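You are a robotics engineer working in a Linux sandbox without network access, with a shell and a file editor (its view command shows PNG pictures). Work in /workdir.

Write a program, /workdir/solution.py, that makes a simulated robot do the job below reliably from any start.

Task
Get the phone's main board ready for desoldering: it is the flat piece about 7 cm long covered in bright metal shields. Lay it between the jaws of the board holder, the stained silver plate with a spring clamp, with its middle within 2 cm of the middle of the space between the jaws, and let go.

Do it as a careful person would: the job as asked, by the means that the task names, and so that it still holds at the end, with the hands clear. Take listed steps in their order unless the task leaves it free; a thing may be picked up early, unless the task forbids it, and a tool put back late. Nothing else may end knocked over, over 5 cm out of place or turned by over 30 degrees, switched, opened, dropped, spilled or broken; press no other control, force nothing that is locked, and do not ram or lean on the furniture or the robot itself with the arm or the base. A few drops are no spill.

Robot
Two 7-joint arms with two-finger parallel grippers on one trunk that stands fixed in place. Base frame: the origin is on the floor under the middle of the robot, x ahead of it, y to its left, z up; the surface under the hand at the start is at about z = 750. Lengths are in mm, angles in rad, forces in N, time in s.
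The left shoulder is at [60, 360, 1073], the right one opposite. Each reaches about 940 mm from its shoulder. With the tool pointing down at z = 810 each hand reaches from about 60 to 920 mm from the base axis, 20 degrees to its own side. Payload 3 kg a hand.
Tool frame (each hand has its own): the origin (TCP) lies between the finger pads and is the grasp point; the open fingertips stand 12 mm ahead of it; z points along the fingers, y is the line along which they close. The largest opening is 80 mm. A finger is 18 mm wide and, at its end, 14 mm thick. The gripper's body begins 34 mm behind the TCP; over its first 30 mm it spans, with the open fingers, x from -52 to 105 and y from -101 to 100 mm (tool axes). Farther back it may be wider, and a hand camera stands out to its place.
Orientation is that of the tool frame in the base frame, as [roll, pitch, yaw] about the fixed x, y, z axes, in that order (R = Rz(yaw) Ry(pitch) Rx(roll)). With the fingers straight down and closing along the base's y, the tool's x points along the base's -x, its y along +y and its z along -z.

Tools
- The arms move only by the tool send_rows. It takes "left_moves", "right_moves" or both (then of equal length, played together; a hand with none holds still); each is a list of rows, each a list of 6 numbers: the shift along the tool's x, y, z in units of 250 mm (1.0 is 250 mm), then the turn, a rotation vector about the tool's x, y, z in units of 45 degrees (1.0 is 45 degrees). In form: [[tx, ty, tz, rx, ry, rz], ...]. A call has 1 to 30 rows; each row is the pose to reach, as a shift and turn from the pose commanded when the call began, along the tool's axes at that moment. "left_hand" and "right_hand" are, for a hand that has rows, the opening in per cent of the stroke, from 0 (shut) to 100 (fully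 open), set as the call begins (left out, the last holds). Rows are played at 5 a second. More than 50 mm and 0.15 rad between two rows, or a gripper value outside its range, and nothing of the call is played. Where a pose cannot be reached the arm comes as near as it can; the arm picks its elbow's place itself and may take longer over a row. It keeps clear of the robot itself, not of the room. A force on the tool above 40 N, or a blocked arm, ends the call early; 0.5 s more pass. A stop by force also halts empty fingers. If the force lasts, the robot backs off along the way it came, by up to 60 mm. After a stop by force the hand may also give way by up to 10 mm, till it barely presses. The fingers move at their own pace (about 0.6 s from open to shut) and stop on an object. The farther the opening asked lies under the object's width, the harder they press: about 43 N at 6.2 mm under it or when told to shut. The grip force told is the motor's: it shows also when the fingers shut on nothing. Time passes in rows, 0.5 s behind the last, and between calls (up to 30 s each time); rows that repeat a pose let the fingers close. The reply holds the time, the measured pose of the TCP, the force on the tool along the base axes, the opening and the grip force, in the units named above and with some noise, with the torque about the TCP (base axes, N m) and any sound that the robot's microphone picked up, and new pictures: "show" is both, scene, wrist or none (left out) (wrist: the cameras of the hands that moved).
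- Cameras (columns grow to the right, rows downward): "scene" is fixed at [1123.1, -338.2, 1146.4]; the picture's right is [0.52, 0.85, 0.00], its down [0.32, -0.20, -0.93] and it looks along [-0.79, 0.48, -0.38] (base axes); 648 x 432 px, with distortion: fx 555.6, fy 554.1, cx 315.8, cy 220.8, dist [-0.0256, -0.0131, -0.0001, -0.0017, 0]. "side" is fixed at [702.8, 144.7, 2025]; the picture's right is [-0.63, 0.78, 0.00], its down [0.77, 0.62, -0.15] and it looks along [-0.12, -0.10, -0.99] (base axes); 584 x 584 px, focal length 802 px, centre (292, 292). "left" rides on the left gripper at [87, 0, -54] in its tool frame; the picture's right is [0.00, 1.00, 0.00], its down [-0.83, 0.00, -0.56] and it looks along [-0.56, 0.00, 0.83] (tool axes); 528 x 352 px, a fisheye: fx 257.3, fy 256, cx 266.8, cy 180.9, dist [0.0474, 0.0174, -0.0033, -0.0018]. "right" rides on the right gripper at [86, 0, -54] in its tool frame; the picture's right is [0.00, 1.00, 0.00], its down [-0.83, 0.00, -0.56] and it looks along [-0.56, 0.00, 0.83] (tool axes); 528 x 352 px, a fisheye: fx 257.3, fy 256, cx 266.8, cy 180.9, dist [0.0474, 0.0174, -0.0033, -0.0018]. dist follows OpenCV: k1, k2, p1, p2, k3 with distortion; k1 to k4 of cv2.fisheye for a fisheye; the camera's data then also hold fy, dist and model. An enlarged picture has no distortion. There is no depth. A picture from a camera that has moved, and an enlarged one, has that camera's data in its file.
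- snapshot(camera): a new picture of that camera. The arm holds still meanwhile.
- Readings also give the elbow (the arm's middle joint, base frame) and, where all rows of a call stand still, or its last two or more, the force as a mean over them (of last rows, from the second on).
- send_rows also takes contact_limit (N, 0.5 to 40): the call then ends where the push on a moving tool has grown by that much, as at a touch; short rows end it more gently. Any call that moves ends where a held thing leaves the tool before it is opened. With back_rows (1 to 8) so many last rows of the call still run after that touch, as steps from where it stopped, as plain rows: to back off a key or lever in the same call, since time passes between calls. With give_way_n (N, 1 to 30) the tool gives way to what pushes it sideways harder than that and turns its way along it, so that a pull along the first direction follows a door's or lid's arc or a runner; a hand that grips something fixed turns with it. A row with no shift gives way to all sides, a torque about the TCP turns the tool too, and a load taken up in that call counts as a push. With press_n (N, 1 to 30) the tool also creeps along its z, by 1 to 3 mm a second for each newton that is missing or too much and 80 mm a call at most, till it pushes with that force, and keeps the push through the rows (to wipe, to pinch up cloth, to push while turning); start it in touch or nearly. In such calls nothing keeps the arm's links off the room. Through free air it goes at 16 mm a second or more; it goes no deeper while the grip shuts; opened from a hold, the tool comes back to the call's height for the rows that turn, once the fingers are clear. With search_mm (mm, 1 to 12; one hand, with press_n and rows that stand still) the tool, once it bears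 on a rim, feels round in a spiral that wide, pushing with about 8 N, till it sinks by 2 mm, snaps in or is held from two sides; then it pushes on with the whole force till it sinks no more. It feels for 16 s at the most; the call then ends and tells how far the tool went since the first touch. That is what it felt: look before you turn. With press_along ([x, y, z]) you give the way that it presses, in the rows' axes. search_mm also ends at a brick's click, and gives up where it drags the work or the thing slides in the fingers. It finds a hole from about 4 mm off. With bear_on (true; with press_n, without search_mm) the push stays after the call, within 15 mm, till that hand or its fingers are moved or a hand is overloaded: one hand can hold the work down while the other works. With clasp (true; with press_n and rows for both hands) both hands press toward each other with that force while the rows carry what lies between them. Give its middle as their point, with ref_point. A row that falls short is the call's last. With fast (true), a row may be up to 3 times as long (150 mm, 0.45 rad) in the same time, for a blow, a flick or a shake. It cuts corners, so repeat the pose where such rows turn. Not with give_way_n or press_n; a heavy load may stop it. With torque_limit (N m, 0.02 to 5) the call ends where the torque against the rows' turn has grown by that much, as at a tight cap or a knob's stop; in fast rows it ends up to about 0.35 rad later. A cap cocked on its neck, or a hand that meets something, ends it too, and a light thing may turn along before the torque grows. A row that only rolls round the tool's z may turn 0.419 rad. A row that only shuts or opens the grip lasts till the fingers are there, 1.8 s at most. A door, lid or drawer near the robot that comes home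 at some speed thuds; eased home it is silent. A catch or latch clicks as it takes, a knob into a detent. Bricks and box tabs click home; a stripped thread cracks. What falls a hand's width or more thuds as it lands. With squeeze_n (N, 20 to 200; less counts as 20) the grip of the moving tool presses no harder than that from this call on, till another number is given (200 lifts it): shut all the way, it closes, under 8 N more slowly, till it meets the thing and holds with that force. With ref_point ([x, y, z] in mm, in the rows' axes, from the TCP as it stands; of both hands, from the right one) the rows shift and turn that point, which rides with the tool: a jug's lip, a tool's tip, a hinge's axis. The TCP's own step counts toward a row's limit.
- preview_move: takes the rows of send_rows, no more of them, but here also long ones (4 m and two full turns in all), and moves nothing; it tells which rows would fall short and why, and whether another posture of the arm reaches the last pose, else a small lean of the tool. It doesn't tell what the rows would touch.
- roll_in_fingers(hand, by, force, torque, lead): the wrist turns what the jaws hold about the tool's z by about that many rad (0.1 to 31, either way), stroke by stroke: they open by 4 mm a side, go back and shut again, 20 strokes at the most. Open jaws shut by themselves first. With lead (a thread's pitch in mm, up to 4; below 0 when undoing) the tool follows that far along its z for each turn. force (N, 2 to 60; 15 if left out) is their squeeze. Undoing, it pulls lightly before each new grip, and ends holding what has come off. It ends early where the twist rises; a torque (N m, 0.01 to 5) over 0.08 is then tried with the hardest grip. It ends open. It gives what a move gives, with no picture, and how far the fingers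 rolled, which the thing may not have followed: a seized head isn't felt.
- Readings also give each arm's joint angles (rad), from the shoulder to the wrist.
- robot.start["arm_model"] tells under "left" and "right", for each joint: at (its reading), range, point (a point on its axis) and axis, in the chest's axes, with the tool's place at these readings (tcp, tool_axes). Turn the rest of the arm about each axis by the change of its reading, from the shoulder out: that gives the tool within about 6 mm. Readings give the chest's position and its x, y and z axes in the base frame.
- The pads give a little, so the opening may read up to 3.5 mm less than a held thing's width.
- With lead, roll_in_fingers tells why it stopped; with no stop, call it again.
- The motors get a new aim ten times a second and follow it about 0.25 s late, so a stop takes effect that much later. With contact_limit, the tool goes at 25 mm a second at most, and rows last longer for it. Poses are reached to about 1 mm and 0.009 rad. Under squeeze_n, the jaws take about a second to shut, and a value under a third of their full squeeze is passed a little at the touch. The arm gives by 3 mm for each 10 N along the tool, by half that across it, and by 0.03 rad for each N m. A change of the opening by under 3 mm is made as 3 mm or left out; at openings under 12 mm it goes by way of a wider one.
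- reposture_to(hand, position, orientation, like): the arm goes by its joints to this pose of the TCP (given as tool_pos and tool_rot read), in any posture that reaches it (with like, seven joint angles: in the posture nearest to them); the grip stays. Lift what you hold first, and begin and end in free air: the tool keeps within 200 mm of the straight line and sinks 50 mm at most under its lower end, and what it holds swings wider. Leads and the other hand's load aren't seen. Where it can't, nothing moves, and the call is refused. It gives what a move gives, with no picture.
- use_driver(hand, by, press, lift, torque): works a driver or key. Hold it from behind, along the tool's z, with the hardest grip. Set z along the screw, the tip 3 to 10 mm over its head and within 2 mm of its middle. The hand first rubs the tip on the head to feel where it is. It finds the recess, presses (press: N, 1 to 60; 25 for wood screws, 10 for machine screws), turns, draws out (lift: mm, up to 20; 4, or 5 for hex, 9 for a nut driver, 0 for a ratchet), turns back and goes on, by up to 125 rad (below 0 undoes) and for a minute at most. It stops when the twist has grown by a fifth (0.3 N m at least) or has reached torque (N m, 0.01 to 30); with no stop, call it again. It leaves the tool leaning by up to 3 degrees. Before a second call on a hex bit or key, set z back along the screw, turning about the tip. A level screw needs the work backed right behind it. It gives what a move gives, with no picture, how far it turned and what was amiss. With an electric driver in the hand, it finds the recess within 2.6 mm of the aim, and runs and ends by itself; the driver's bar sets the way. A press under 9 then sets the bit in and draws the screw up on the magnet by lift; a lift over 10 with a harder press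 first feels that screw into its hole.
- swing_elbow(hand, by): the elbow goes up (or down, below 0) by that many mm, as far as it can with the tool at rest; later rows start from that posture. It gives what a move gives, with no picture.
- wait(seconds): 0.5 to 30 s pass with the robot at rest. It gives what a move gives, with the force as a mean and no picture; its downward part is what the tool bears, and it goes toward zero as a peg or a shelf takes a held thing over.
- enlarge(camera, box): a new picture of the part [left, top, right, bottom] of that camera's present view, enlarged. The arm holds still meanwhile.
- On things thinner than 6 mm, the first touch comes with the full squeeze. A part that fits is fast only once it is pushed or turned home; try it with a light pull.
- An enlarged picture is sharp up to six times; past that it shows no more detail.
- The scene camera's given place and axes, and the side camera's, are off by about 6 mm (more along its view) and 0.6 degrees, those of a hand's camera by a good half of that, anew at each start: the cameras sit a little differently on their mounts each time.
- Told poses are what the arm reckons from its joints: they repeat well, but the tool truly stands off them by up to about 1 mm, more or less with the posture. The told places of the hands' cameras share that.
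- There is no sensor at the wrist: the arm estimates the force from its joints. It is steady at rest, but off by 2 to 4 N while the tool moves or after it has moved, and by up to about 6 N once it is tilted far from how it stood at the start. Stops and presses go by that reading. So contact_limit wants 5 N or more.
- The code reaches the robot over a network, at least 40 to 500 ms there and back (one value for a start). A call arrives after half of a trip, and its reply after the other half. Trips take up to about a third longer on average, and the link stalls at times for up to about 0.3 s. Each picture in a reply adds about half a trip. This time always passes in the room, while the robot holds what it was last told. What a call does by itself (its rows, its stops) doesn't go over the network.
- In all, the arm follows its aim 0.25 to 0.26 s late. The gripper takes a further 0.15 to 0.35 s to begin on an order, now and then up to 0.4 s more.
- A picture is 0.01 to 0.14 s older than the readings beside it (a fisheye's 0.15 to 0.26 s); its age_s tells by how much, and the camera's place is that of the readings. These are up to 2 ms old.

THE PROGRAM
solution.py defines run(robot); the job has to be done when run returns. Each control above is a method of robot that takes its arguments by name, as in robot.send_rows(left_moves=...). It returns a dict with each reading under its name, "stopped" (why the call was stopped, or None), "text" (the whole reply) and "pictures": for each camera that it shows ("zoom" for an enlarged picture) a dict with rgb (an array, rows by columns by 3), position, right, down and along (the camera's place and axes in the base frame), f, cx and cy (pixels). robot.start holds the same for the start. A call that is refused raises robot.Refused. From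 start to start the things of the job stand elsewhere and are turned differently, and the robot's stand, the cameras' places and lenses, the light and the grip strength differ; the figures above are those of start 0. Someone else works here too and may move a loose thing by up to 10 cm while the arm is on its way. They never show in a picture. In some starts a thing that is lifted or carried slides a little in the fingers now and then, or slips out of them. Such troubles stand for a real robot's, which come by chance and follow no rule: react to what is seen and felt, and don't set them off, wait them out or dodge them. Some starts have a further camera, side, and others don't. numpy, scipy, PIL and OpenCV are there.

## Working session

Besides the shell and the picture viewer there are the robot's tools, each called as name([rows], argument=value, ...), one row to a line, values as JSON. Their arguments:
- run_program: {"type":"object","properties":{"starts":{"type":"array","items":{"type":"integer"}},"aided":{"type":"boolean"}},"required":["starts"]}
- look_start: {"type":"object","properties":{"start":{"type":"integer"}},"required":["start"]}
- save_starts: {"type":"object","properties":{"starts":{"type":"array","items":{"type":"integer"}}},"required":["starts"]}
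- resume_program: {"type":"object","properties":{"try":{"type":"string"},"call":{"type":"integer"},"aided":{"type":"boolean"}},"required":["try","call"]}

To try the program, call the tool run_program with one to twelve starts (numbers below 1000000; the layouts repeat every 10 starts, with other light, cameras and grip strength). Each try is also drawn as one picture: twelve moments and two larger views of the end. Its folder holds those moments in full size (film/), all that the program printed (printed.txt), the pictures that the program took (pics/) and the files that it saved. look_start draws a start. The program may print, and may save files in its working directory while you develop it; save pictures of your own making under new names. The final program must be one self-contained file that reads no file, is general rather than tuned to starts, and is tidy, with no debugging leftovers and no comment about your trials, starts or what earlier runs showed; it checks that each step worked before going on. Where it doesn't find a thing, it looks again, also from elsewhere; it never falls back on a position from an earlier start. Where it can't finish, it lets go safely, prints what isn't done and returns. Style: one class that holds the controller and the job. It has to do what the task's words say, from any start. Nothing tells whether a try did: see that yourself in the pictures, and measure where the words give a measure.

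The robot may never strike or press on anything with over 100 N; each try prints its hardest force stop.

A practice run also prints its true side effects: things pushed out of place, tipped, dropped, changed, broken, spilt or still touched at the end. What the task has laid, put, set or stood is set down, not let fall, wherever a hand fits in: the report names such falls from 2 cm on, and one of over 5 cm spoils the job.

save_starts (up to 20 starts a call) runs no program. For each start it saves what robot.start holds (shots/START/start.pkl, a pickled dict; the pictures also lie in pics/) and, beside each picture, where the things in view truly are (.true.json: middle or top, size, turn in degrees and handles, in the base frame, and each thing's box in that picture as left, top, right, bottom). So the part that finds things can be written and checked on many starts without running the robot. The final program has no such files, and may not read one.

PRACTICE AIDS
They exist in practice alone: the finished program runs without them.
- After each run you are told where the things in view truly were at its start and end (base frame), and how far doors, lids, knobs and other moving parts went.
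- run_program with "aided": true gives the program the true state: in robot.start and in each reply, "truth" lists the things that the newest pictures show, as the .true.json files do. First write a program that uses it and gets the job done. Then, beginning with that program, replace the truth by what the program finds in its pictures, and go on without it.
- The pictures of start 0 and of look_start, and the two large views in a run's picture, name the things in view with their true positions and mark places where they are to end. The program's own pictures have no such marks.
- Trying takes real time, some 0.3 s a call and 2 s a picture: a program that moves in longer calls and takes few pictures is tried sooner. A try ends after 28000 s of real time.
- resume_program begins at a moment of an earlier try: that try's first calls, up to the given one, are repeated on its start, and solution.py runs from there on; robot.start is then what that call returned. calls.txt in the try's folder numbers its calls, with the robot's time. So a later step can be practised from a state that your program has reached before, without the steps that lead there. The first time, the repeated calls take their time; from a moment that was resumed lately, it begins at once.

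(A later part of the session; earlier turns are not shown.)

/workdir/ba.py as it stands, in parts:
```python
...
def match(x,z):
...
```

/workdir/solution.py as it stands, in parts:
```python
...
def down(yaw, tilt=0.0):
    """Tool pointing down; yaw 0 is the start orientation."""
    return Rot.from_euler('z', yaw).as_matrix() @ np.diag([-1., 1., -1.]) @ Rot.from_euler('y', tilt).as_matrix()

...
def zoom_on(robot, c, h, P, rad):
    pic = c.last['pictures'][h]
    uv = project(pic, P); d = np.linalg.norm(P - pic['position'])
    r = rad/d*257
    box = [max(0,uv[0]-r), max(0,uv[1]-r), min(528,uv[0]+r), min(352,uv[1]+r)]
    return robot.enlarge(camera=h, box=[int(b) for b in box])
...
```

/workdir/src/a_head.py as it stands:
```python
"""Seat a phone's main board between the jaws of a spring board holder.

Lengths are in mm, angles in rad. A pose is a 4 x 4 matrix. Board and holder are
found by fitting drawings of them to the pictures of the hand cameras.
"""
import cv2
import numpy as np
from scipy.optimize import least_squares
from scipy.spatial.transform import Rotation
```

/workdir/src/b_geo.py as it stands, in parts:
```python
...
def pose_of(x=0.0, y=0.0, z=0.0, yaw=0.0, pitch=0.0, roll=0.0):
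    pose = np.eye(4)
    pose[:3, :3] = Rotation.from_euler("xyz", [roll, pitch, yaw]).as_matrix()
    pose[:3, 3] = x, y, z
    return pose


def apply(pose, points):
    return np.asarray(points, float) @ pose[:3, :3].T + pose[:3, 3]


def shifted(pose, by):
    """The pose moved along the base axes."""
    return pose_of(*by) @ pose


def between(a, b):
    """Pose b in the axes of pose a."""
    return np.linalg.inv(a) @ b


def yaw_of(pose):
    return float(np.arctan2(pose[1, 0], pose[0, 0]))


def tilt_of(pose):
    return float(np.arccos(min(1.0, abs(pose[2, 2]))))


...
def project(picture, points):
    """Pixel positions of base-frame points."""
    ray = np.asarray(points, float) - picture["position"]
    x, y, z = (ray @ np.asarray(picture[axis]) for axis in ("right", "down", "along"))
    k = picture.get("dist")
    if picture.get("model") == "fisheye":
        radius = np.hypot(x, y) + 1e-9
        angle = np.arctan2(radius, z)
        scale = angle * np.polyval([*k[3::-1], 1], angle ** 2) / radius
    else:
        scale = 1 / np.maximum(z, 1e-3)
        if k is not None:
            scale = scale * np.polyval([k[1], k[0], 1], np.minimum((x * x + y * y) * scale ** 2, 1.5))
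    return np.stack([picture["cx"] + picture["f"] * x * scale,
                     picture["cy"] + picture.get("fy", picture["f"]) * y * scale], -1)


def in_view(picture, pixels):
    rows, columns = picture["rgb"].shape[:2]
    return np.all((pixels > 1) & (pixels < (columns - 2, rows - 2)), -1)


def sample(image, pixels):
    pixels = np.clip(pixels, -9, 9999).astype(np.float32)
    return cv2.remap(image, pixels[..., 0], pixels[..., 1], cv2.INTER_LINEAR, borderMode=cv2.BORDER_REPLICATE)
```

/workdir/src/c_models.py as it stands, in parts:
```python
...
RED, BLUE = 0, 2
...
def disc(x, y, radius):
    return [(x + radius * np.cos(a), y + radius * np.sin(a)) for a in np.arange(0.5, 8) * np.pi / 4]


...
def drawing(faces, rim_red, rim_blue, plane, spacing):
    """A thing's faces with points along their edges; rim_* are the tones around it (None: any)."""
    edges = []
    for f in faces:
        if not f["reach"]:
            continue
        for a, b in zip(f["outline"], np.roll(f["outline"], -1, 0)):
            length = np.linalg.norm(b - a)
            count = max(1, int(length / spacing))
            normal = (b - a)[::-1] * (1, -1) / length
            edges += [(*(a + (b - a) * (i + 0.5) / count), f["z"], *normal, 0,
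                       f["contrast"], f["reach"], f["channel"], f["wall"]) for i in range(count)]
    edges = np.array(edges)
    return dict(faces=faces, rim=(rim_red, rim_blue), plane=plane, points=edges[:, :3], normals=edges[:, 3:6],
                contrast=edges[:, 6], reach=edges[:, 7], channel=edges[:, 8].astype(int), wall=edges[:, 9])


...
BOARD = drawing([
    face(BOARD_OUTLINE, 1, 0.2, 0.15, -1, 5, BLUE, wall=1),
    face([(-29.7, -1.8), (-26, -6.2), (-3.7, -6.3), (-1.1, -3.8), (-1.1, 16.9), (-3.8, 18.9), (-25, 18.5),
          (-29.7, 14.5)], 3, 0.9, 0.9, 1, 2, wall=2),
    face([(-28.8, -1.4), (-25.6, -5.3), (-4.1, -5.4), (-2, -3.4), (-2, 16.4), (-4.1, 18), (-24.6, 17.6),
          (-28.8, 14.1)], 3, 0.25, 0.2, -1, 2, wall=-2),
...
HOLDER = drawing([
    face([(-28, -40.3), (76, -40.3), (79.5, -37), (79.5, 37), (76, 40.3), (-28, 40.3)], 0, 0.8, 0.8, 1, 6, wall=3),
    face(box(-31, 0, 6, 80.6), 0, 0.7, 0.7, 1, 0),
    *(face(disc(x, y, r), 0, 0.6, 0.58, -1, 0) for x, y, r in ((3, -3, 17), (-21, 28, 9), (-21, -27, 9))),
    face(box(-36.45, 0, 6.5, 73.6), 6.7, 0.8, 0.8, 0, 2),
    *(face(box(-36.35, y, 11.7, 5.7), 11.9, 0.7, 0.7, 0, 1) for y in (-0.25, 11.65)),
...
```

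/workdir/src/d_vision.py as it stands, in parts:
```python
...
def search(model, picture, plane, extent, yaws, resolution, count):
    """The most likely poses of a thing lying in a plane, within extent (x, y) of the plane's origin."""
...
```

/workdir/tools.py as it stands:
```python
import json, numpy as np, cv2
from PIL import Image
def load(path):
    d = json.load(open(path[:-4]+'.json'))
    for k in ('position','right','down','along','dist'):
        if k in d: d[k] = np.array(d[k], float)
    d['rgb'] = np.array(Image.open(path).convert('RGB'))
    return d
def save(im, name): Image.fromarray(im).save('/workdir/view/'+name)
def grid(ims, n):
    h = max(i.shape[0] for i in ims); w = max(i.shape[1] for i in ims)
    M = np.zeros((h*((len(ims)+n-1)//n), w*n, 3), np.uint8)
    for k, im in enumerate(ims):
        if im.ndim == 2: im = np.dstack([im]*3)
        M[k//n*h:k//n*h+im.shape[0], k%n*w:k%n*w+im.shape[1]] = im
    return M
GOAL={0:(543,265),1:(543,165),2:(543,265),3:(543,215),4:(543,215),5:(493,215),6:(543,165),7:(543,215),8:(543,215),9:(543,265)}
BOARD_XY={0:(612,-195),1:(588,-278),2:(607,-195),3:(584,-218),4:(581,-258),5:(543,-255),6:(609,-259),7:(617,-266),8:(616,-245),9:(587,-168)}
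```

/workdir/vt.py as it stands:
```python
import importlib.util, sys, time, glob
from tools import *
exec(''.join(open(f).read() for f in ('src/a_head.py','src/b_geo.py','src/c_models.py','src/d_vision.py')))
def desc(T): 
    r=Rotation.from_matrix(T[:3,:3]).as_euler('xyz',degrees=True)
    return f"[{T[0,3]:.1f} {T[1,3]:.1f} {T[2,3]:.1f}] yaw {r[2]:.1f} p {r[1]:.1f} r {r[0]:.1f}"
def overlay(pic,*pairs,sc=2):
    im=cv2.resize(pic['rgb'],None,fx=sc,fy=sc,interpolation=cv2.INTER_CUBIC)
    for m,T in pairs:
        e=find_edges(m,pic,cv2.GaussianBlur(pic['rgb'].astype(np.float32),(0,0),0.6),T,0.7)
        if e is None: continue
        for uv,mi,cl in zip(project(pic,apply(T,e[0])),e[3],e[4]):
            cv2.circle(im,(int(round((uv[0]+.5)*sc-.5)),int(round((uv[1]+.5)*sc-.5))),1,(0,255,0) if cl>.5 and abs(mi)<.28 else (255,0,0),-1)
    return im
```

```bash
cd /workdir && cat > src/e_job.py <<'E'


def locate(model, picture, guess, span, slack_z, slack_tilt):
    """Searches within span mm of a guess, then fits; returns the fit's quality and the pose."""
    if picture is None:
        return 0.0, guess
    _, pose = search(model, picture, guess, (span, span), np.arange(-3, 4) * 0.05, model["spacing"] / 2, 1)[0]
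    return fit(model, picture, pose, slack_z, slack_tilt)


def clearest_spot(picture, spots, board):
    """Of the given spots on the bench, the one with the most bare mat round it (the board doesn't count)."""
    pixels = project(picture, spots)
    colour = sample(cv2.GaussianBlur(picture["rgb"], (0, 0), 1), pixels).astype(float)
    bare = (colour[..., BLUE] > 1.4 * colour[..., RED] + 10) & in_view(picture, pixels)
    bare |= np.linalg.norm(spots - board[:3, 3], axis=-1) < 42
    return cv2.distanceTransform(np.pad(bare, 1).astype(np.uint8), cv2.DIST_L2, 5)[1:-1, 1:-1]


# ---------------------------------------------------------------- the job

FINGERS_DOWN = np.diag([-1.0, 1.0, -1.0, 1.0])
ALL_YAWS = np.arange(36) * np.pi / 18
REACH = 775              # from a shoulder, level, with the fingers down
BENCH_Z = 753            # about where the mat lies; the pictures and the fingers find the rest
PLATE_Z = BENCH_Z + 12
CARRY_Z = BENCH_Z + 52   # the board passes just over the things on the mat
TRAVEL_Z = BENCH_Z + 150
TIP = 12                 # the fingertips ahead of the TCP
HALF_LENGTH = 30.9       # of the board
LEDGE = 7.9              # the floor of the jaws' grooves over the holder's plate
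SLANT = np.radians(6)    # of the board as its front edge goes into the sprung jaw
OPEN, AJAR = 75, 62      # openings in per cent

# Each hand's way from the bench to its place of rest; the left one keeps off the microscope.
WAY_OUT = {"left": [pose_of(290, 90, 1000), pose_of(285, 300, 1000)],
           "right": [pose_of(500, -260, 960), pose_of(290, -400, 1000)]}


class BoardSeater:
    """Works the robot. A hand's pose is that of its TCP, with x ahead and z up when the fingers point down.

    A step that finds that it has not worked raises RuntimeError; the job then goes on from what is seen.
    """

    def __init__(self, robot):
        self.robot = robot
        self.reply = robot.start
        self.aim = {hand: self.measured(hand) for hand in WAY_OUT}
        self.hand = "right"   # the one at work
        self.board = None
        self.holder = None
        self.grip = None      # the board's pose in the hand, while it is held
        self.rest = None      # a clear spot on the mat

    # -------- moving

    def measured(self, hand=None, reply=None):
        hand, reply = hand or self.hand, reply or self.reply
        roll, pitch, yaw = reply[f"{hand}_tool_rot"]
        return pose_of(*reply[f"{hand}_tool_pos"], yaw, pitch, roll) @ FINGERS_DOWN

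    def reaches(self, hand, points):
        shoulder = np.add(self.robot.start["chest position"], self.robot.start["arm_model"][hand]["point"][0])
        return np.linalg.norm((points - shoulder)[..., :2], axis=-1) < REACH

    def send(self, poses, opening=None, **options):
        """Plays one row for each pose; returns why the hand did not get to the last, or None."""
        if opening is not None:
            options[f"{self.hand}_hand"] = opening
        for first in range(0, len(poses), 30):
            part = poses[first:first + 30]
            steps = [between(self.aim[self.hand] @ FINGERS_DOWN, pose @ FINGERS_DOWN) for pose in part]
            rows = [[*s[:3, 3] / 250, *Rotation.from_matrix(s[:3, :3]).as_rotvec() / (np.pi / 4)] for s in steps]
            self.reply = self.robot.send_rows(**{f"{self.hand}_moves": np.array(rows).tolist()}, **options)
            distance, angle = gap(part[-1], self.measured())
            if self.reply["stopped"] or distance > 6 or angle > 0.06:
                self.aim[self.hand] = self.measured()
                return self.reply["stopped"] or "the arm fell short"
            self.aim[self.hand] = part[-1]
        return None

    def move(self, *targets, step=40, **options):
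        """Goes through the targets along straight lines, step mm to a row."""
        poses = [self.aim[self.hand]]
        for target in targets:
            poses += line(poses[-1], target, step)
        trouble = self.send(poses[1:] + poses[-1:], **options)
        if trouble:
            raise RuntimeError(trouble)

    def feel(self, target):
        """Goes slowly toward the target, till something is touched."""
        self.send(line(self.aim[self.hand], target, 2), contact_limit=5)

    def set_fingers(self, opening):
        """Returns the width that the fingers come to."""
        self.send([self.aim[self.hand]] * 8, opening)
        return self.reply[f"{self.hand}_grip_width"]

    def travel(self, target, **options):
        """Takes the empty hand to the target, over everything on the bench if that is far."""
        start = self.aim[self.hand]
        z = max(start[2, 3], target[2, 3], TRAVEL_Z if np.hypot(*(target - start)[:2, 3]) > 60 else 0)
        self.move(at_height(start, z), at_height(target, z), target, **options)

    def change_hand(self, hand):
        if hand != self.hand:
            self.travel(WAY_OUT[self.hand][0])
            self.move(WAY_OUT[self.hand][1])
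            self.hand = hand
            self.move(WAY_OUT[hand][0])

    # -------- looking

    def snapshot(self):
        return self.robot.snapshot(camera=self.hand)["pictures"][self.hand]

    def close_up(self, pose, radius):
        """An enlarged picture of the place of a pose, or None if that is out of view."""
        camera = dict(self.robot.start["pictures"][self.hand])
        moved = self.measured() @ np.linalg.inv(self.measured(reply=self.robot.start))
        camera.update({axis: moved[:3, :3] @ camera[axis] for axis in ("right", "down", "along")},
                      position=apply(moved, camera["position"]))
        if not in_view(camera, project(camera, pose[:3, 3])):
            return None
        ring = np.clip(project(camera, apply(pose, [(*p, 0) for p in disc(0, 0, radius)])), 0, camera["rgb"].shape[1::-1])
        frame = [int(v) for v in (*ring.min(0), *ring.max(0))]
        return self.robot.enlarge(camera=self.hand, box=frame)["pictures"]["zoom"]

    def spot_board(self, picture):
        """Looks for the board in a hand camera's picture and checks the likely places from close up."""
        plane = pose_of(*self.measured()[:2, 3], BENCH_Z)
        extent = min(330, 1.4 * (picture["position"][2] - BENCH_Z))
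        for score, guess in search(BOARD, picture, plane, (extent, extent), ALL_YAWS, 1.5, 4):
            quality, pose = locate(BOARD, self.close_up(guess, 55), guess, 6, 4, 0.1)
            self.note("spot_board", score, quality, pose)
            if quality > 0.45:
                self.board = pose
                return True
        return False

    def spot_holder(self, picture):
        plane = pose_of(*self.measured()[:2, 3], PLATE_Z)
        extent = min(400, 1.8 * (picture["position"][2] - PLATE_Z))
        for score, guess in search(HOLDER, picture, plane, (extent, extent), ALL_YAWS, 3, 3):
            quality, pose = locate(HOLDER, self.close_up(guess @ pose_of(20), 90), guess, 10, 4, 0.005)
            self.note("spot_holder", score, quality, pose)
            if quality > (0.45 if self.grip is None else 0.3):
                self.holder = pose
                return True
        return False

    def find_board(self):
        """Looks where the board was last, then from more and more places along the bench."""
        if self.board is not None:
            quality, pose = locate(BOARD, self.close_up(self.board, 55), self.board, 10, 4, 0.1)
            self.note("find_board", quality, pose)
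            if quality > 0.45:
                self.board = pose
                return
        last = self.measured() if self.board is None else self.board
        x, y = self.holder[:2, 3]
        views = [pose_of(last[0, 3], min(last[1, 3], y), TRAVEL_Z)]
        views += sorted((pose_of(x, y - along, TRAVEL_Z + 30, yaw) for along, yaw in
                         ((60, 0), (200, 0.4), (340, -0.4), (480, 0.4), (620, -0.4))), key=lambda v: gap(v, last)[0])
        for view in [None] + [view for view in views if self.reaches(self.hand, view[:3, 3])]:
            if view is not None:
                self.travel(view)
            picture = self.snapshot()
            if self.spot_board(picture):
                if self.rest is None:
                    self.choose_rest(picture)
                return
        self.board = None
        raise RuntimeError("the board is not to be seen")

    def choose_rest(self, picture):
        x, y = self.holder[:2, 3]
        spots = np.dstack(np.meshgrid(x + np.arange(-100, 160, 2), y + np.arange(-640, -80, 2), BENCH_Z))
        room = clearest_spot(picture, spots, self.board) * self.reaches("left", spots) * self.reaches("right", spots)
        self.rest = spots[np.unravel_index(room.argmax(), room.shape)]
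        self.note("rest", self.rest, room.max() * 2)

    def check_grip(self, picture=None):
        """Measures how the board lies in the hand."""
        guess = self.measured() @ self.grip
        quality, pose = locate(BOARD, picture or self.close_up(guess, 48), guess, 8, 2, 0.05)
        self.note("grip", quality, between(self.measured(), pose))
        if quality < 0.35:
            raise RuntimeError("the board is not seen in the hand")
        self.board, self.grip = pose, between(self.measured(), pose)

    def check_both(self):
        """Measures board and holder in one picture; returns the board's pose in the holder's axes."""
        picture = self.close_up(self.holder @ pose_of(12, 0, 5), 68)
        self.check_grip(picture)
        quality, pose = locate(HOLDER, picture, self.holder, 12, 4, 0.005)
        self.note("holder", quality, pose)
        if quality < 0.3:
            raise RuntimeError("the holder is not where it was")
        self.holder = pose
        self.note("both", between(self.holder, self.board), self.front_edge())
        return between(self.holder, self.board)

    def note(self, *what):
        pass

    # -------- steps of the job

    def make_room(self):
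        """Takes the left hand away from the holder, which it looks for on its way."""
        self.move(WAY_OUT["right"][0])
        self.hand = "left"
        start = self.aim["left"]
        aside = shifted(start, (0, WAY_OUT["left"][0][1, 3] - start[1, 3], 0))
        for view in (aside, *WAY_OUT["left"]):
            self.move(view)
            if self.holder is None:
                self.spot_holder(self.snapshot())
        self.hand = "right"
        for y in (-100, 40, -260):
            if self.holder is None:
                self.move(pose_of(450, y, 960))
                self.spot_holder(self.snapshot())
        if self.holder is None:
            raise RuntimeError("the board holder is not to be seen")

    def grip_pose(self):
        """The hand's pose that takes the board by its long edges, at its middle tab."""
        board = self.board if tilt_of(self.board) > 0.07 else pose_of(*self.board[:3, 3], yaw_of(self.board))
        shoulder = self.robot.start["arm_model"][self.hand]["point"][0]
        heading = np.arctan2(*(board[:3, 3] - shoulder)[1::-1])
        return board @ pose_of(2.5, 0, TIP, 0 if np.cos(yaw_of(board) - heading) > 0 else np.pi)

    def see_board_stay(self):
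        before = self.board
        self.find_board()
        distance, angle = gap(before, self.board)
        if distance > 15 or angle > 0.3:
            raise RuntimeError("the board has moved")

    def pick(self):
        self.travel(shifted(self.grip_pose(), (0, 0, 45)), opening=OPEN)
        self.see_board_stay()
        target = self.grip_pose()
        self.move(target @ pose_of(z=30), target @ pose_of(z=9), step=15)
        self.feel(target @ pose_of(z=-7))
        self.move(self.aim[self.hand] @ pose_of(z=0.3))
        self.see_board_stay()
        width = self.set_fingers(0)
        self.note("width", width, self.measured())
        if not 34 < width < 42:
            raise RuntimeError("the fingers have not closed on the board's edges")
        self.grip = between(self.measured(), self.board)
        self.move(at_height(self.aim[self.hand], CARRY_Z), step=10)
        self.check_grip()

    def carry(self, target):
        """Takes the board low along the lane in front of the tall things on the bench."""
        start = at_height(self.aim[self.hand], max(CARRY_Z, self.aim[self.hand][2, 3]))
        way = [start]
        if np.hypot(*(target - start)[:2, 3]) > 120:
            way += [pose_of(self.holder[0, 3], start[1, 3], CARRY_Z, yaw_of(start)),
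                    pose_of(self.holder[0, 3], target[1, 3], CARRY_Z, yaw_of(target))]
        self.move(*way, target, step=30)

    def set_down(self):
        """Lays the board on the clear spot of the mat."""
        target = pose_of(*self.rest, 0 if self.grip[0, 0] > 0 else np.pi) @ np.linalg.inv(self.grip)
        self.carry(at_height(target, CARRY_Z))
        self.move(shifted(target, (0, 0, 12)), step=10)
        self.feel(shifted(target, (0, 0, -10)))
        self.let_go()

    def let_go(self):
        if self.grip is not None:
            self.board, self.grip = self.measured() @ self.grip, None
        self.set_fingers(AJAR)
        self.move(shifted(self.aim[self.hand], (0, 0, 30)), step=10)

    def front_edge(self):
        """The middle of the board's lower edge at the sprung jaw, in the holder's axes."""
        board = between(self.holder, self.board)
        return apply(board, (HALF_LENGTH * np.sign(board[0, 0]), 0, 0))

    def seating(self, x, height, slant):
        """The hand's pose that has the board's front edge at x in the holder, so high over the ledge."""
        side, turn = (-4, 0) if self.grip[0, 0] > 0 else (7, np.pi)
        board = pose_of(x, side, LEDGE + height, pitch=slant) @ pose_of(-HALF_LENGTH, yaw=turn)
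        return self.holder @ board @ np.linalg.inv(self.grip)

    def insert(self):
        """Pushes the sprung jaw back with the board's front edge and lowers the rear edge into the fixed jaws."""
        self.carry(self.seating(22, 22, SLANT))
        self.check_both()
        self.move(self.seating(22, 7, SLANT), step=5)
        self.check_both()
        self.move(self.seating(22, 2.2, SLANT), self.seating(28.7, 2.2, SLANT), self.seating(28.7, -1.8, SLANT), step=1.5)
        self.note("lag", between(self.aim[self.hand], self.measured()))
        self.move(self.seating(34, -1.8, SLANT), step=1.5)
        self.note("lag", between(self.aim[self.hand], self.measured()))
        self.check_both()
        self.move(self.seating(34, -1.8, 0.045), self.seating(31.5, -1.8, 0.045), self.seating(31.5, -1.5, -0.007), step=1)
        self.note("lag", between(self.aim[self.hand], self.measured()))
        self.check_both()
        self.let_go()

    def seated(self):
        """Whether the board lies level in the grooves of the jaws."""
        if np.hypot(*(self.board - self.holder)[:2, 3]) > 30:
            return False
        picture = self.close_up(self.holder @ pose_of(12, 0, 5), 68)
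        board_quality, board = locate(BOARD, picture, self.board, 6, 4, 0.1)
        holder_quality, holder = locate(HOLDER, picture, self.holder, 12, 4, 0.005)
        board = between(holder, board)
        self.note("seated", board_quality, holder_quality, board)
        ends = apply(board, [(-HALF_LENGTH, 6, 0), (HALF_LENGTH, 6, 0)])
        return (board_quality > 0.45 and holder_quality > 0.3 and np.hypot(*board[:2, 3]) < 15
                and np.abs(ends[:, 2] - LEDGE).max() < 1.5)

    def attempt(self):
        """Takes the job on from how things are now; returns whether it is done."""
        placer = "right" if self.reaches("right", self.holder[:3, 3]) else "left"
        if self.grip is None:
            self.find_board()
            if self.seated():
                return True
            other = "left" if placer == "right" else "right"
            self.change_hand(placer if self.reaches(placer, self.board[:3, 3]) else other)
            self.pick()
        if self.hand == placer:
            self.insert()
        else:
            self.set_down()
        return False

    def recover(self):
        if self.grip is not None and self.reply[f"{self.hand}_grip_width"] > 20:
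            self.move(at_height(self.aim[self.hand], CARRY_Z), step=10)
        else:
            self.let_go()

    def withdraw(self):
        start = self.aim[self.hand]
        self.travel(pose_of(450, min(start[1, 3], 60), TRAVEL_Z + 30))

    def work(self):
        self.make_room()
        for _ in range(8):
            try:
                if self.attempt():
                    print("The board is clamped between the jaws of the holder.")
                    break
            except RuntimeError as trouble:
                print(f"Trying again: {trouble}")
                self.recover()
        else:
            print("Not done: the board is not between the jaws of the holder.")
        self.withdraw()


def run(robot):
    BoardSeater(robot).work()
E
python - <<'E'
p='/workdir/src/b_geo.py'
s=open(p).read()
s=s.replace('''def between(a, b):
    """Pose b in the axes of pose a."""
    return np.linalg.inv(a) @ b
''','''def at_height(pose, z):
    return shifted(pose, (0, 0, z - pose[2, 3]))


def between(a, b):
    """Pose b in the axes of pose a."""
    return np.linalg.inv(a) @ b


def gap(a, b):
    """The distance and the angle between two poses."""
    step = between(a, b)
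    return np.linalg.norm(step[:3, 3]), Rotation.from_matrix(step[:3, :3]).magnitude()


def line(a, b, step):
    """Poses on the way from a to b, step mm apart at the most and with a turn to match."""
    distance, angle = gap(a, b)
    count = int(max(distance / step, angle / min(0.12, step / 60))) + 1
    shift, turn = between(a, b)[:3, 3], Rotation.from_matrix(between(a, b)[:3, :3]).as_rotvec()
    return [a @ pose_of(*shift * i / count, *Rotation.from_rotvec(turn * i / count).as_euler("xyz")[::-1])
            for i in range(1, count + 1)]
''')
open(p,'w').write(s)
p='/workdir/src/c_models.py'
s=open(p).read()
s=s.replace('''plane=plane, points=edges[:, :3], normals=edges[:, 3:6],
                contrast''','''plane=plane, spacing=spacing, points=edges[:, :3],
                normals=edges[:, 3:6], contrast''')
s=s.replace('''contrast=edges[:, 6], reach=edges[:, 7], channel=edges[:, 8].astype(int), wall=edges[:, 9])''','''contrast=edges[:, 6], reach=edges[:, 7],
                channel=edges[:, 8].astype(int), wall=edges[:, 9])''')
open(p,'w').write(s)
E
cat > dev.py <<'E'


def _fmt(v):
    if isinstance(v, np.ndarray) and v.shape == (4, 4):
        r = Rotation.from_matrix(v[:3, :3]).as_euler('xyz', degrees=True)
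        return f"[{v[0,3]:.1f} {v[1,3]:.1f} {v[2,3]:.1f} y{r[2]:.1f} p{r[1]:.1f} r{r[0]:.1f}]"
    if isinstance(v, np.ndarray): return str(np.round(v, 1))
    if isinstance(v, (float, np.floating)): return f"{v:.2f}"
    return str(v)

def _note(self, *what):
    extra = ''
    t = self.reply.get('truth')
    if t and what[0] in ('lag', 'seated', 'width', 'grip'):
        for x in t:
            if x['name'] == 'phone main board': extra += f" B{x['centre']} y{x['yaw']} t{x['tilt']} {x['foot_top_z']}"
            if x['name'] == 'holder jaw': extra += f" jaw {x['now']}"
            if x['name'] == 'board holder': extra += f" H{x['centre']} y{x['yaw']}"
    with open('notes.txt', 'a') as f:
        print(f"{self.reply['time']:.1f} {self.hand[0]}", *map(_fmt, what), extra, file=f)
BoardSeater.note = _note
_send = BoardSeater.send
def _send2(self, poses, opening=None, **o):
    r = _send(self, poses, opening, **o)
    if r: self.note('STOP', r, self.measured(), self.reply[self.hand + '_wrist_force'], self.reply[self.hand + '_grip_width'], self.reply.get('sound'))
    return r
BoardSeater.send = _send2
E
cat > mk.sh <<'E'
#!/bin/bash
cd /workdir; cat src/*.py $@ > solution.py; python -m py_compile solution.py
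E
chmod +x mk.sh; ./mk.sh dev.py; ls src
```

```text
a_head.py
b_geo.py
c_models.py
d_vision.py
e_job.py
```

run_program(starts=[3,0], aided=true)

```text
start 3: the program ran to its end; ended at 80 s after 49 calls; force stops 1, the hardest at 40 N; side effects: board holder was pushed out of place; main board is still touched; picture: runs/009_start3/film.png
truly, at the start (base frame, mm): phone main board middle [584.0, -218.0, 754.0], turned -90.0 degrees; holder jaws top [543.0, 215.0, 772.0], turned -64.0 degrees; focus knob middle [661.0, 324.0, 965.0], turned to -0.2 degrees (shut -300.0, open 300.0); ring light thumbscrew middle [538.0, 357.0, 971.0], turned to -0.0 degrees (shut 0.0, open 360.0); zoom knob middle [522.0, 377.0, 997.0], turned to 0.0 degrees (shut 0.0, open 270.0); microscope head middle [562.0, 400.0, 1048.0], slid to -0.0 (shut -20.0, open 20.0); ring light switch middle [630.0, 438.0, 1023.0], turned to 44.0 degrees (shut 0.0, open 44.0); holder jaw middle [569.0, 228.0, 771.0], slid to -3.0 (shut -3.0, open 8.0); board holder middle [560.0, 223.0, 769.0], turned -64.0 degrees; glue tube cap middle [666.0, 226.0, 776.0], turned 174.0 degrees; black screwdriver middle [644.0, 234.0, 768.0], turned -174.0 degrees; copper wick end middle [550.0, 256.0, 765.0], turned to 0.0 degrees (shut -60.0, open 60.0); copper wick middle middle [540.0, 269.0, 764.0], turned to 0.2 degrees (shut -60.0, open 60.0); copper wick root middle [528.0, 281.0, 763.0], turned to 2.2 degrees (shut -60.0, open 60.0); alcohol bottle cap middle [697.0, 12.0, 868.0], turned -138.0 degrees; solder paste jar middle [566.0, 320.0, 775.0], turned 10.0 degrees
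truly, at the end (base frame, mm): phone main board middle [450.0, 59.0, 923.0], turned -90.0 degrees; holder jaws top [449.0, 63.0, 922.0], turned -90.0 degrees; board holder middle [468.0, 63.0, 918.0], turned -90.0 degrees; holder jaw middle [481.0, 63.0, 921.0], slid to -0.0 (shut -3.0, open 8.0); toothbrush middle [525.0, 67.0, 758.0], turned 129.0 degrees; grey screwdriver middle [528.0, -7.0, 761.0], turned 125.0 degrees; used wick piece middle [551.0, 36.0, 753.0], turned -90.0 degrees; flux syringe cap middle [529.0, -40.0, 762.0], turned 118.0 degrees; flux syringe middle [562.0, -22.0, 762.0], turned 118.0 degrees; crumpled tissue middle [600.0, 90.0, 760.0]; steel spatula middle [608.0, 57.0, 755.0], turned 128.0 degrees; earpiece speaker middle [554.0, -52.0, 754.0], turned -89.0 degrees; stencil case middle [512.0, -100.0, 754.0], turned -90.0 degrees; zoom knob middle [522.0, 377.0, 997.0], turned to 0.0 degrees (shut 0.0, open 270.0); soldering iron middle [471.0, 255.0, 764.0], turned 180.0 degrees; charging board middle [627.0, 14.0, 754.0], turned -90.0 degrees
truly, parts that move: focus knob turns from -300 (shut) to 300 (open) degrees: -0.2 at the start, -0.2 to -0.2 on the way, -0.2 at the end; ring light thumbscrew turns from 0 (shut) to 360 (open) degrees: -0 at the start, -0 to -0 on the way, -0 at the end; zoom knob turns from 0 (shut) to 270 (open) degrees: 0 at the start, 0 to 0 on the way, 0 at the end; microscope head slides from -20 (shut) to 20 (open) mm: -0 at the start, -0 to -0 on the way, -0 at the end; ring light switch turns from 0 (shut) to 44 (open) degrees: 44 at the start, 44 to 44 on the way, 44 at the end; holder jaw slides from -3 (shut) to 8 (open) mm: -3 at the start, -3 to 2 on the way, -0 at the end; copper wick end turns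 from -60 (shut) to 60 (open) degrees: 0 at the start, 0 to 0.2 on the way, 0.2 at the end; copper wick middle turns from -60 (shut) to 60 (open) degrees: 0.2 at the start, 0.2 to 1.6 on the way, 1.6 at the end
Trying again: the board is not seen in the hand
Trying again: the holder is not where it was
Trying again: the holder is not where it was
Trying again: the holder is not where it was
Trying again: the holder is not where it was
Trying again: the holder is not where it was
Trying again: the holder is not where it was
Trying again: the board is not seen in the hand
Not done: the board is not between the jaws of the holder.

start 0: the program ran to its end; ended at 111 s after 60 calls; force stops 0; side effects: none; picture: runs/009_start0/film.png
truly, at the start (base frame, mm): phone main board middle [612.0, -195.0, 754.0], turned -90.0 degrees; holder jaws top [543.0, 265.0, 772.0], turned -64.0 degrees; ring light thumbscrew middle [538.0, 407.0, 971.0], turned to -0.0 degrees (shut 0.0, open 360.0); zoom knob middle [522.0, 427.0, 997.0], turned to 0.0 degrees (shut 0.0, open 270.0); focus knob middle [661.0, 374.0, 965.0], turned to -0.2 degrees (shut -300.0, open 300.0); microscope head middle [562.0, 450.0, 1048.0], slid to -0.0 (shut -20.0, open 20.0); holder jaw middle [569.0, 278.0, 771.0], slid to -3.0 (shut -3.0, open 8.0); board holder middle [560.0, 273.0, 769.0], turned -64.0 degrees; plastic pry pick middle [545.0, -50.0, 753.0], turned -90.0 degrees; stencil case middle [512.0, -50.0, 754.0], turned -90.0 degrees; soldering iron middle [471.0, 305.0, 764.0], turned 180.0 degrees; copper wick end middle [550.0, 306.0, 765.0], turned to 0.0 degrees (shut -60.0, open 60.0); copper wick middle middle [540.0, 319.0, 764.0], turned to 0.2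 degrees (shut -60.0, open 60.0); phone battery middle [617.0, -30.0, 760.0], turned -91.0 degrees; toothbrush middle [525.0, 117.0, 758.0], turned 129.0 degrees; copper wick root middle [528.0, 331.0, 763.0], turned to 2.2 degrees (shut -60.0, open 60.0)
truly, at the end (base frame, mm): phone main board middle [548.0, 263.0, 773.0], turned -65.0 degrees; holder jaws top [546.0, 267.0, 772.0], turned -65.0 degrees; grey screwdriver middle [528.0, 43.0, 761.0], turned 125.0 degrees; flux syringe cap middle [529.0, 10.0, 762.0], turned 118.0 degrees; toothbrush middle [525.0, 117.0, 758.0], turned 129.0 degrees; used wick piece middle [551.0, 86.0, 753.0], turned -90.0 degrees; flux syringe middle [562.0, 28.0, 762.0], turned 118.0 degrees; earpiece speaker middle [554.0, -2.0, 754.0], turned -89.0 degrees; stencil case middle [512.0, -50.0, 754.0], turned -90.0 degrees; plastic pry pick middle [545.0, -50.0, 753.0], turned -90.0 degrees; steel spatula middle [608.0, 107.0, 755.0], turned 128.0 degrees; crumpled tissue middle [600.0, 140.0, 760.0]; charging board middle [627.0, 64.0, 754.0], turned -90.0 degrees; flex cable middle [633.0, 39.0, 755.0], turned -90.0 degrees; alcohol bottle cap middle [697.0, 62.0, 868.0], turned -138.0 degrees; phone battery middle [617.0, -30.0, 760.0], turned -91.0 degrees
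truly, parts that move: ring light thumbscrew turns from 0 (shut) to 360 (open) degrees: -0 at the start, -0 to -0 on the way, -0 at the end; zoom knob turns from 0 (shut) to 270 (open) degrees: 0 at the start, 0 to 0 on the way, 0 at the end; focus knob turns from -300 (shut) to 300 (open) degrees: -0.2 at the start, -0.2 to -0.2 on the way, -0.2 at the end; microscope head slides from -20 (shut) to 20 (open) mm: -0 at the start, -0 to -0 on the way, -0 at the end; holder jaw slides from -3 (shut) to 8 (open) mm: -3 at the start, -3 to 2.1 on the way, -0 at the end; copper wick end turns from -60 (shut) to 60 (open) degrees: 0 at the start, 0 to 0 on the way, 0 at the end; copper wick middle turns from -60 (shut) to 60 (open) degrees: 0.2 at the start, 0.2 to 0.2 on the way, 0.2 at the end; copper wick root turns from -60 (shut) to 60 (open) degrees: 2.2 at the start, 2.2 to 2.4 on the way, 2.4 at the end
Trying again: the board has moved
The board is clamped between the jaws of the holder.
```

```bash
cd /workdir && ls runs/009_start3 && for d in runs/009_start3 runs/009_start0; do f=$(find $d -name notes.txt); echo $d; cut -c1-230 $f | head -48; done
```

```text
calls.txt
film
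film.png
notes.txt
pics
printed.txt
solution.py
runs/009_start3
3.3 l spot_holder 0.69 0.89 [539.8 206.0 765.8 y25.5 p-0.1 r-0.1] 
10.5 r spot_board 0.88 0.84 [582.1 -220.4 753.8 y0.0 p0.7 r0.4] 
10.5 r rest [ 569.8 -202.   753. ] 86.00 
15.8 r find_board 0.81 [583.1 -220.5 753.6 y-0.1 p0.6 r0.3] 
20.9 r STOP stopped in row 7 (right hand): the force on the tool passed its limit at 40 N (the readings are from after the stop); the commanded pose is now the measured one [585.7 -219.5 765.2 y0.1 p0.0 r-0.0] [-0.8, 0.5, -1.0] 59
22.3 r find_board 0.75 [583.5 -220.5 753.1 y-0.1 p0.5 r0.0] 
26.0 r width 38.10 [585.9 -219.5 765.3 y0.1 p0.0 r-0.0]  B[584.0, -220.0, 755.0] y-90.0 t2 [753.0, 758.0]
27.9 r grip 0.82 [-1.9 -2.7 -11.1 y0.3 p0.8 r-2.1]  B[584.0, -221.0, 795.0] y-90.0 t2 [793.0, 798.0]
33.6 r grip 0.80 [-2.3 -3.4 -10.7 y0.3 p0.9 r-2.2]  B[534.0, 201.0, 801.0] y-64.0 t5 [796.0, 805.0] H[560.0, 223.0, 769.0] y-64.0 jaw -3.0
33.6 r holder 0.52 [543.0 212.5 765.0 y25.4 p0.3 r0.3] 
33.6 r both [-14.6 -9.0 34.9 y0.4 p5.7 r-0.5] [16.2 -8.8 31.9] 
36.5 r grip 0.79 [-2.1 -3.3 -10.5 y0.4 p0.9 r-2.3]  B[537.0, 207.0, 784.0] y-65.0 t6 [779.0, 789.0] H[560.0, 223.0, 769.0] y-64.0 jaw -3.0
36.5 r holder 0.53 [543.1 212.6 764.7 y25.4 p0.4 r0.4] 
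36.5 r both [-8.7 -4.4 18.4 y-0.1 p5.8 r-0.2] [22.1 -4.5 15.3] 
41.2 r lag [0.1 -0.4 1.6 y0.0 p-0.2 r-0.2]  B[543.0, 210.0, 776.0] y-65.0 t6 [772.0, 781.0] H[561.0, 224.0, 769.0] y-64.0 jaw -2.9
43.1 r lag [-0.3 -0.5 1.8 y-0.0 p-0.1 r0.2]  B[548.0, 212.0, 776.0] y-65.0 t6 [772.0, 781.0] H[561.0, 224.0, 769.0] y-64.0 jaw 2.0
43.1 r grip 0.76 [-2.1 -3.2 -11.2 y0.4 p0.8 r-2.1]  B[548.0, 212.0, 776.0] y-65.0 t6 [772.0, 781.0] H[561.0, 224.0, 769.0] y-64.0 jaw 2.0
43.1 r holder 0.60 [543.9 212.7 764.7 y25.3 p0.4 r0.6] 
43.1 r both [2.3 -4.1 10.5 y0.1 p5.7 r0.3] [33.1 -4.1  7.4] 
47.4 r lag [0.3 -0.3 1.2 y-0.1 p0.1 r0.1]  B[546.0, 212.0, 773.0] y-65.0 t1 [772.0, 775.0] H[561.0, 224.0, 769.0] y-64.0 jaw 0.3
47.4 r grip 0.35 [-2.3 -3.4 -13.2 y1.2 p-4.3 r-4.0]  B[546.0, 212.0, 773.0] y-65.0 t1 [772.0, 775.0] H[561.0, 224.0, 769.0] y-64.0 jaw 0.3
51.5 r grip 0.37 [-4.6 -3.3 -10.6 y0.4 p-1.6 r-2.6]  B[538.0, 208.0, 800.0] y-65.0 t6 [795.0, 805.0] H[553.0, 219.0, 793.0] y-65.0 jaw -0.0
51.5 r holder 0.08 [551.8 204.5 763.4 y34.8 p0.3 r0.6] 
55.4 r grip 0.36 [-1.9 -3.5 -13.2 y1.2 p-4.1 r-3.8]  B[540.0, 208.0, 799.0] y-65.0 t9 [792.0, 805.0] H[554.0, 220.0, 791.0] y-65.0 jaw -0.0
55.4 r holder 0.09 [557.4 208.5 763.2 y35.1 p0.6 r0.5] 
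59.3 r grip 0.36 [-4.3 -3.0 -10.5 y0.5 p-1.6 r-2.0]  B[539.0, 207.0, 802.0] y-65.0 t11 [794.0, 810.0] H[553.0, 219.0, 794.0] y-65.0 jaw -0.0
59.3 r holder 0.08 [553.4 206.4 764.3 y34.6 p0.6 r0.9] 
63.2 r grip 0.38 [-4.6 -3.1 -10.8 y0.4 p-1.3 r-3.5]  B[540.0, 208.0, 799.0] y-65.0 t9 [793.0, 805.0] H[554.0, 219.0, 792.0] y-65.0 jaw -0.0
63.2 r holder 0.11 [558.1 207.9 763.0 y34.9 p0.5 r0.3] 
67.1 r grip 0.36 [-4.6 -3.3 -10.4 y0.5 p-1.3 r-3.5]  B[540.0, 208.0, 799.0] y-65.0 t8 [792.0, 805.0] H[555.0, 220.0, 792.0] y-65.0 jaw -0.0
67.1 r holder 0.10 [558.5 209.4 763.7 y34.8 p0.4 r0.6] 
70.9 r grip 0.36 [-4.5 -3.3 -10.7 y0.4 p-1.6 r-2.6]  B[541.0, 208.0, 798.0] y-65.0 t8 [792.0, 805.0] H[555.0, 220.0, 791.0] y-65.0 jaw -0.0
70.9 r holder 0.10 [559.2 209.5 762.5 y35.0 p0.4 r0.7] 
74.7 r grip 0.35 [-2.2 -3.6 -13.1 y1.2 p-4.1 r-3.8]  B[540.0, 208.0, 799.0] y-65.0 t9 [793.0, 805.0] H[555.0, 220.0, 792.0] y-65.0 jaw -0.0
runs/009_start0
3.5 l spot_holder 0.70 0.87 [542.0 262.3 770.4 y25.2 p-0.1 r-0.0] 
10.0 r spot_board 0.89 0.81 [610.4 -195.0 756.4 y-0.0 p-0.0 r0.1] 
10.0 r rest [ 578.  -147.7  753. ] 88.00 
15.1 r find_board 0.82 [610.3 -195.0 756.0 y-0.1 p-0.0 r-0.0] 
20.2 r STOP stopped in row 9 (right hand): the force on the tool changed by as much as was asked; the commanded pose now lies on the row's line, as far along as the tool got [612.7 -194.8 765.2 y-0.0 p0.0 r-0.0] [-0.2, 0.1, 0.3] 6
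21.5 r find_board 0.63 [610.3 -195.1 755.4 y-0.1 p-0.2 r-0.2] 
25.1 r width 38.20 [612.7 -194.8 765.2 y-0.0 p0.0 r-0.0]  B[612.0, -195.0, 755.0] y-90.0 t1 [754.0, 757.0]
27.0 r grip 0.76 [-2.0 -0.1 -8.8 y0.2 p-0.0 r-0.5]  B[611.0, -196.0, 795.0] y-90.0 t1 [794.0, 797.0]
33.5 r STOP stopped in row 6 (right hand): the force on the tool changed by as much as was asked; the commanded pose now lies on the row's line, as far along as the tool got [580.3 -147.9 765.5 y-0.2 p0.2 r0.6] [-0.8, -0.2, 1.9] 3
38.1 r find_board 0.80 [577.9 -147.6 756.0 y0.1 p0.1 r-0.2] 
51.7 l find_board 0.87 [576.3 -150.0 758.4 y-0.2 p0.0 r-0.3] 
58.1 l find_board 0.01 [571.2 -155.8 757.5 y-14.8 p2.2 r-0.1] 
58.1 l spot_board 0.63 0.81 [503.9 -210.4 757.5 y3.2 p0.2 r-0.2] 
64.8 l find_board 0.89 [504.1 -210.3 757.7 y3.2 p-0.1 r0.1] 
68.4 l find_board 0.87 [504.1 -211.5 758.3 y3.3 p0.3 r-0.3] 
73.8 l STOP stopped in row 9 (left hand): the force on the tool changed by as much as was asked; the commanded pose now lies on the row's line, as far along as the tool got [506.5 -211.9 765.4 y3.4 p0.2 r0.0] [-0.8, 0.3, 1.0] 60.0
75.0 l find_board 0.79 [504.3 -211.3 758.0 y3.3 p0.1 r-0.2] 
78.6 l width 38.20 [506.6 -211.9 765.5 y3.4 p0.2 r0.0]  B[508.0, -212.0, 756.0] y-86.0 t3 [753.0, 758.0]
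80.5 l grip 0.82 [-1.6 -2.1 -6.8 y0.4 p-0.0 r-2.8]  B[508.0, -211.0, 795.0] y-86.0 t3 [793.0, 797.0]
86.2 l grip 0.79 [-1.5 -2.1 -6.9 y0.5 p0.1 r-2.6]  B[538.0, 259.0, 800.0] y-64.0 t6 [795.0, 804.0] H[560.0, 273.0, 769.0] y-64.0 jaw -3.0
86.2 l holder 0.59 [542.1 262.2 769.3 y25.0 p-0.0 r-0.0] 
86.2 l both [-7.6 -3.7 33.9 y0.3 p6.0 r0.1] [23.2 -3.5 30.7] 
89.0 l grip 0.80 [-1.9 -2.1 -6.4 y0.5 p0.2 r-2.8]  B[538.0, 258.0, 784.0] y-65.0 t6 [780.0, 789.0] H[560.0, 273.0, 769.0] y-64.0 jaw -3.0
89.0 l holder 0.55 [541.8 262.1 769.4 y25.1 p-0.1 r0.2] 
89.0 l both [-7.7 -4.3 18.7 y-0.4 p5.7 r-0.7] [23.1 -4.5 15.6] 
93.5 l lag [1.0 0.0 1.3 y-0.1 p-0.4 r-0.1]  B[544.0, 261.0, 776.0] y-65.0 t5 [772.0, 781.0] H[561.0, 274.0, 769.0] y-65.0 jaw -2.6
95.4 l lag [0.4 0.1 1.2 y-0.1 p-0.4 r-0.1]  B[549.0, 263.0, 776.0] y-65.0 t5 [772.0, 781.0] H[562.0, 274.0, 769.0] y-65.0 jaw 2.1
95.4 l grip 0.80 [-1.7 -2.1 -6.8 y0.5 p0.0 r-2.7]  B[549.0, 263.0, 776.0] y-65.0 t5 [772.0, 781.0] H[562.0, 274.0, 769.0] y-65.0 jaw 2.1
95.4 l holder 0.59 [543.3 263.0 769.1 y24.8 p-0.1 r0.2] 
95.4 l both [2.4 -4.2 10.4 y0.1 p5.5 r-0.1] [33.2 -4.1  7.4] 
99.6 l lag [0.8 -0.1 1.1 y0.0 p0.1 r-0.4]  B[548.0, 263.0, 773.0] y-65.0 t0 [772.0, 775.0] H[562.0, 274.0, 769.0] y-65.0 jaw 1.8
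99.6 l grip 0.77 [-1.6 -1.9 -6.7 y0.5 p0.3 r-2.8]  B[548.0, 263.0, 773.0] y-65.0 t0 [772.0, 775.0] H[562.0, 274.0, 769.0] y-65.0 jaw 1.8
99.6 l holder 0.55 [542.7 262.7 768.9 y24.8 p-0.1 r0.2] 
99.6 l both [2.0 -4.0 7.7 y0.1 p-0.1 r-0.5] [32.9 -4.   7.7] 
105.8 l find_board 0.85 [546.0 259.8 777.2 y25.0 p0.1 r-0.4] 
105.8 l seated 0.85 0.76 [-0.1 -4.0 7.9 y0.2 p0.1 r-0.4]  B[548.0, 263.0, 773.0] y-65.0 t0 [772.0, 775.0] H[563.0, 275.0, 769.0] y-65.0 jaw -0.0
```

```bash
cd /workdir && ls runs/009_start3/pics | grep png | head -30 | tr '\n' ' ' && python - <<'E'
from vt import *
fs=sorted(glob.glob('runs/009_start3/pics/*zoom.png'))
ims=[load(f)['rgb'] for f in fs[3:9]]
print([i.shape for i in ims], fs[3:9])
save(grid(ims,3),'b.png')
E
```

```text
000_left.png 000_right.png 000_scene.png 000_side.png 003_left.png 004_zoom.png 008_right.png 009_zoom.png 012_zoom.png 017_zoom.png 021_zoom.png 024_zoom.png 026_zoom.png 030_zoom.png 033_zoom.png 036_zoom.png 040_zoom.png 044_zoom.png 047_zoom.png 051_zoom.png 055_zoom.png 058_zoom.png [(528, 528, 3), (528, 528, 3), (528, 528, 3), (528, 528, 3), (528, 528, 3), (528, 528, 3)] ['runs/009_start3/pics/017_zoom.png', 'runs/009_start3/pics/021_zoom.png', 'runs/009_start3/pics/024_zoom.png', 'runs/009_start3/pics/026_zoom.png', 'runs/009_start3/pics/030_zoom.png', 'runs/009_start3/pics/033_zoom.png']
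```

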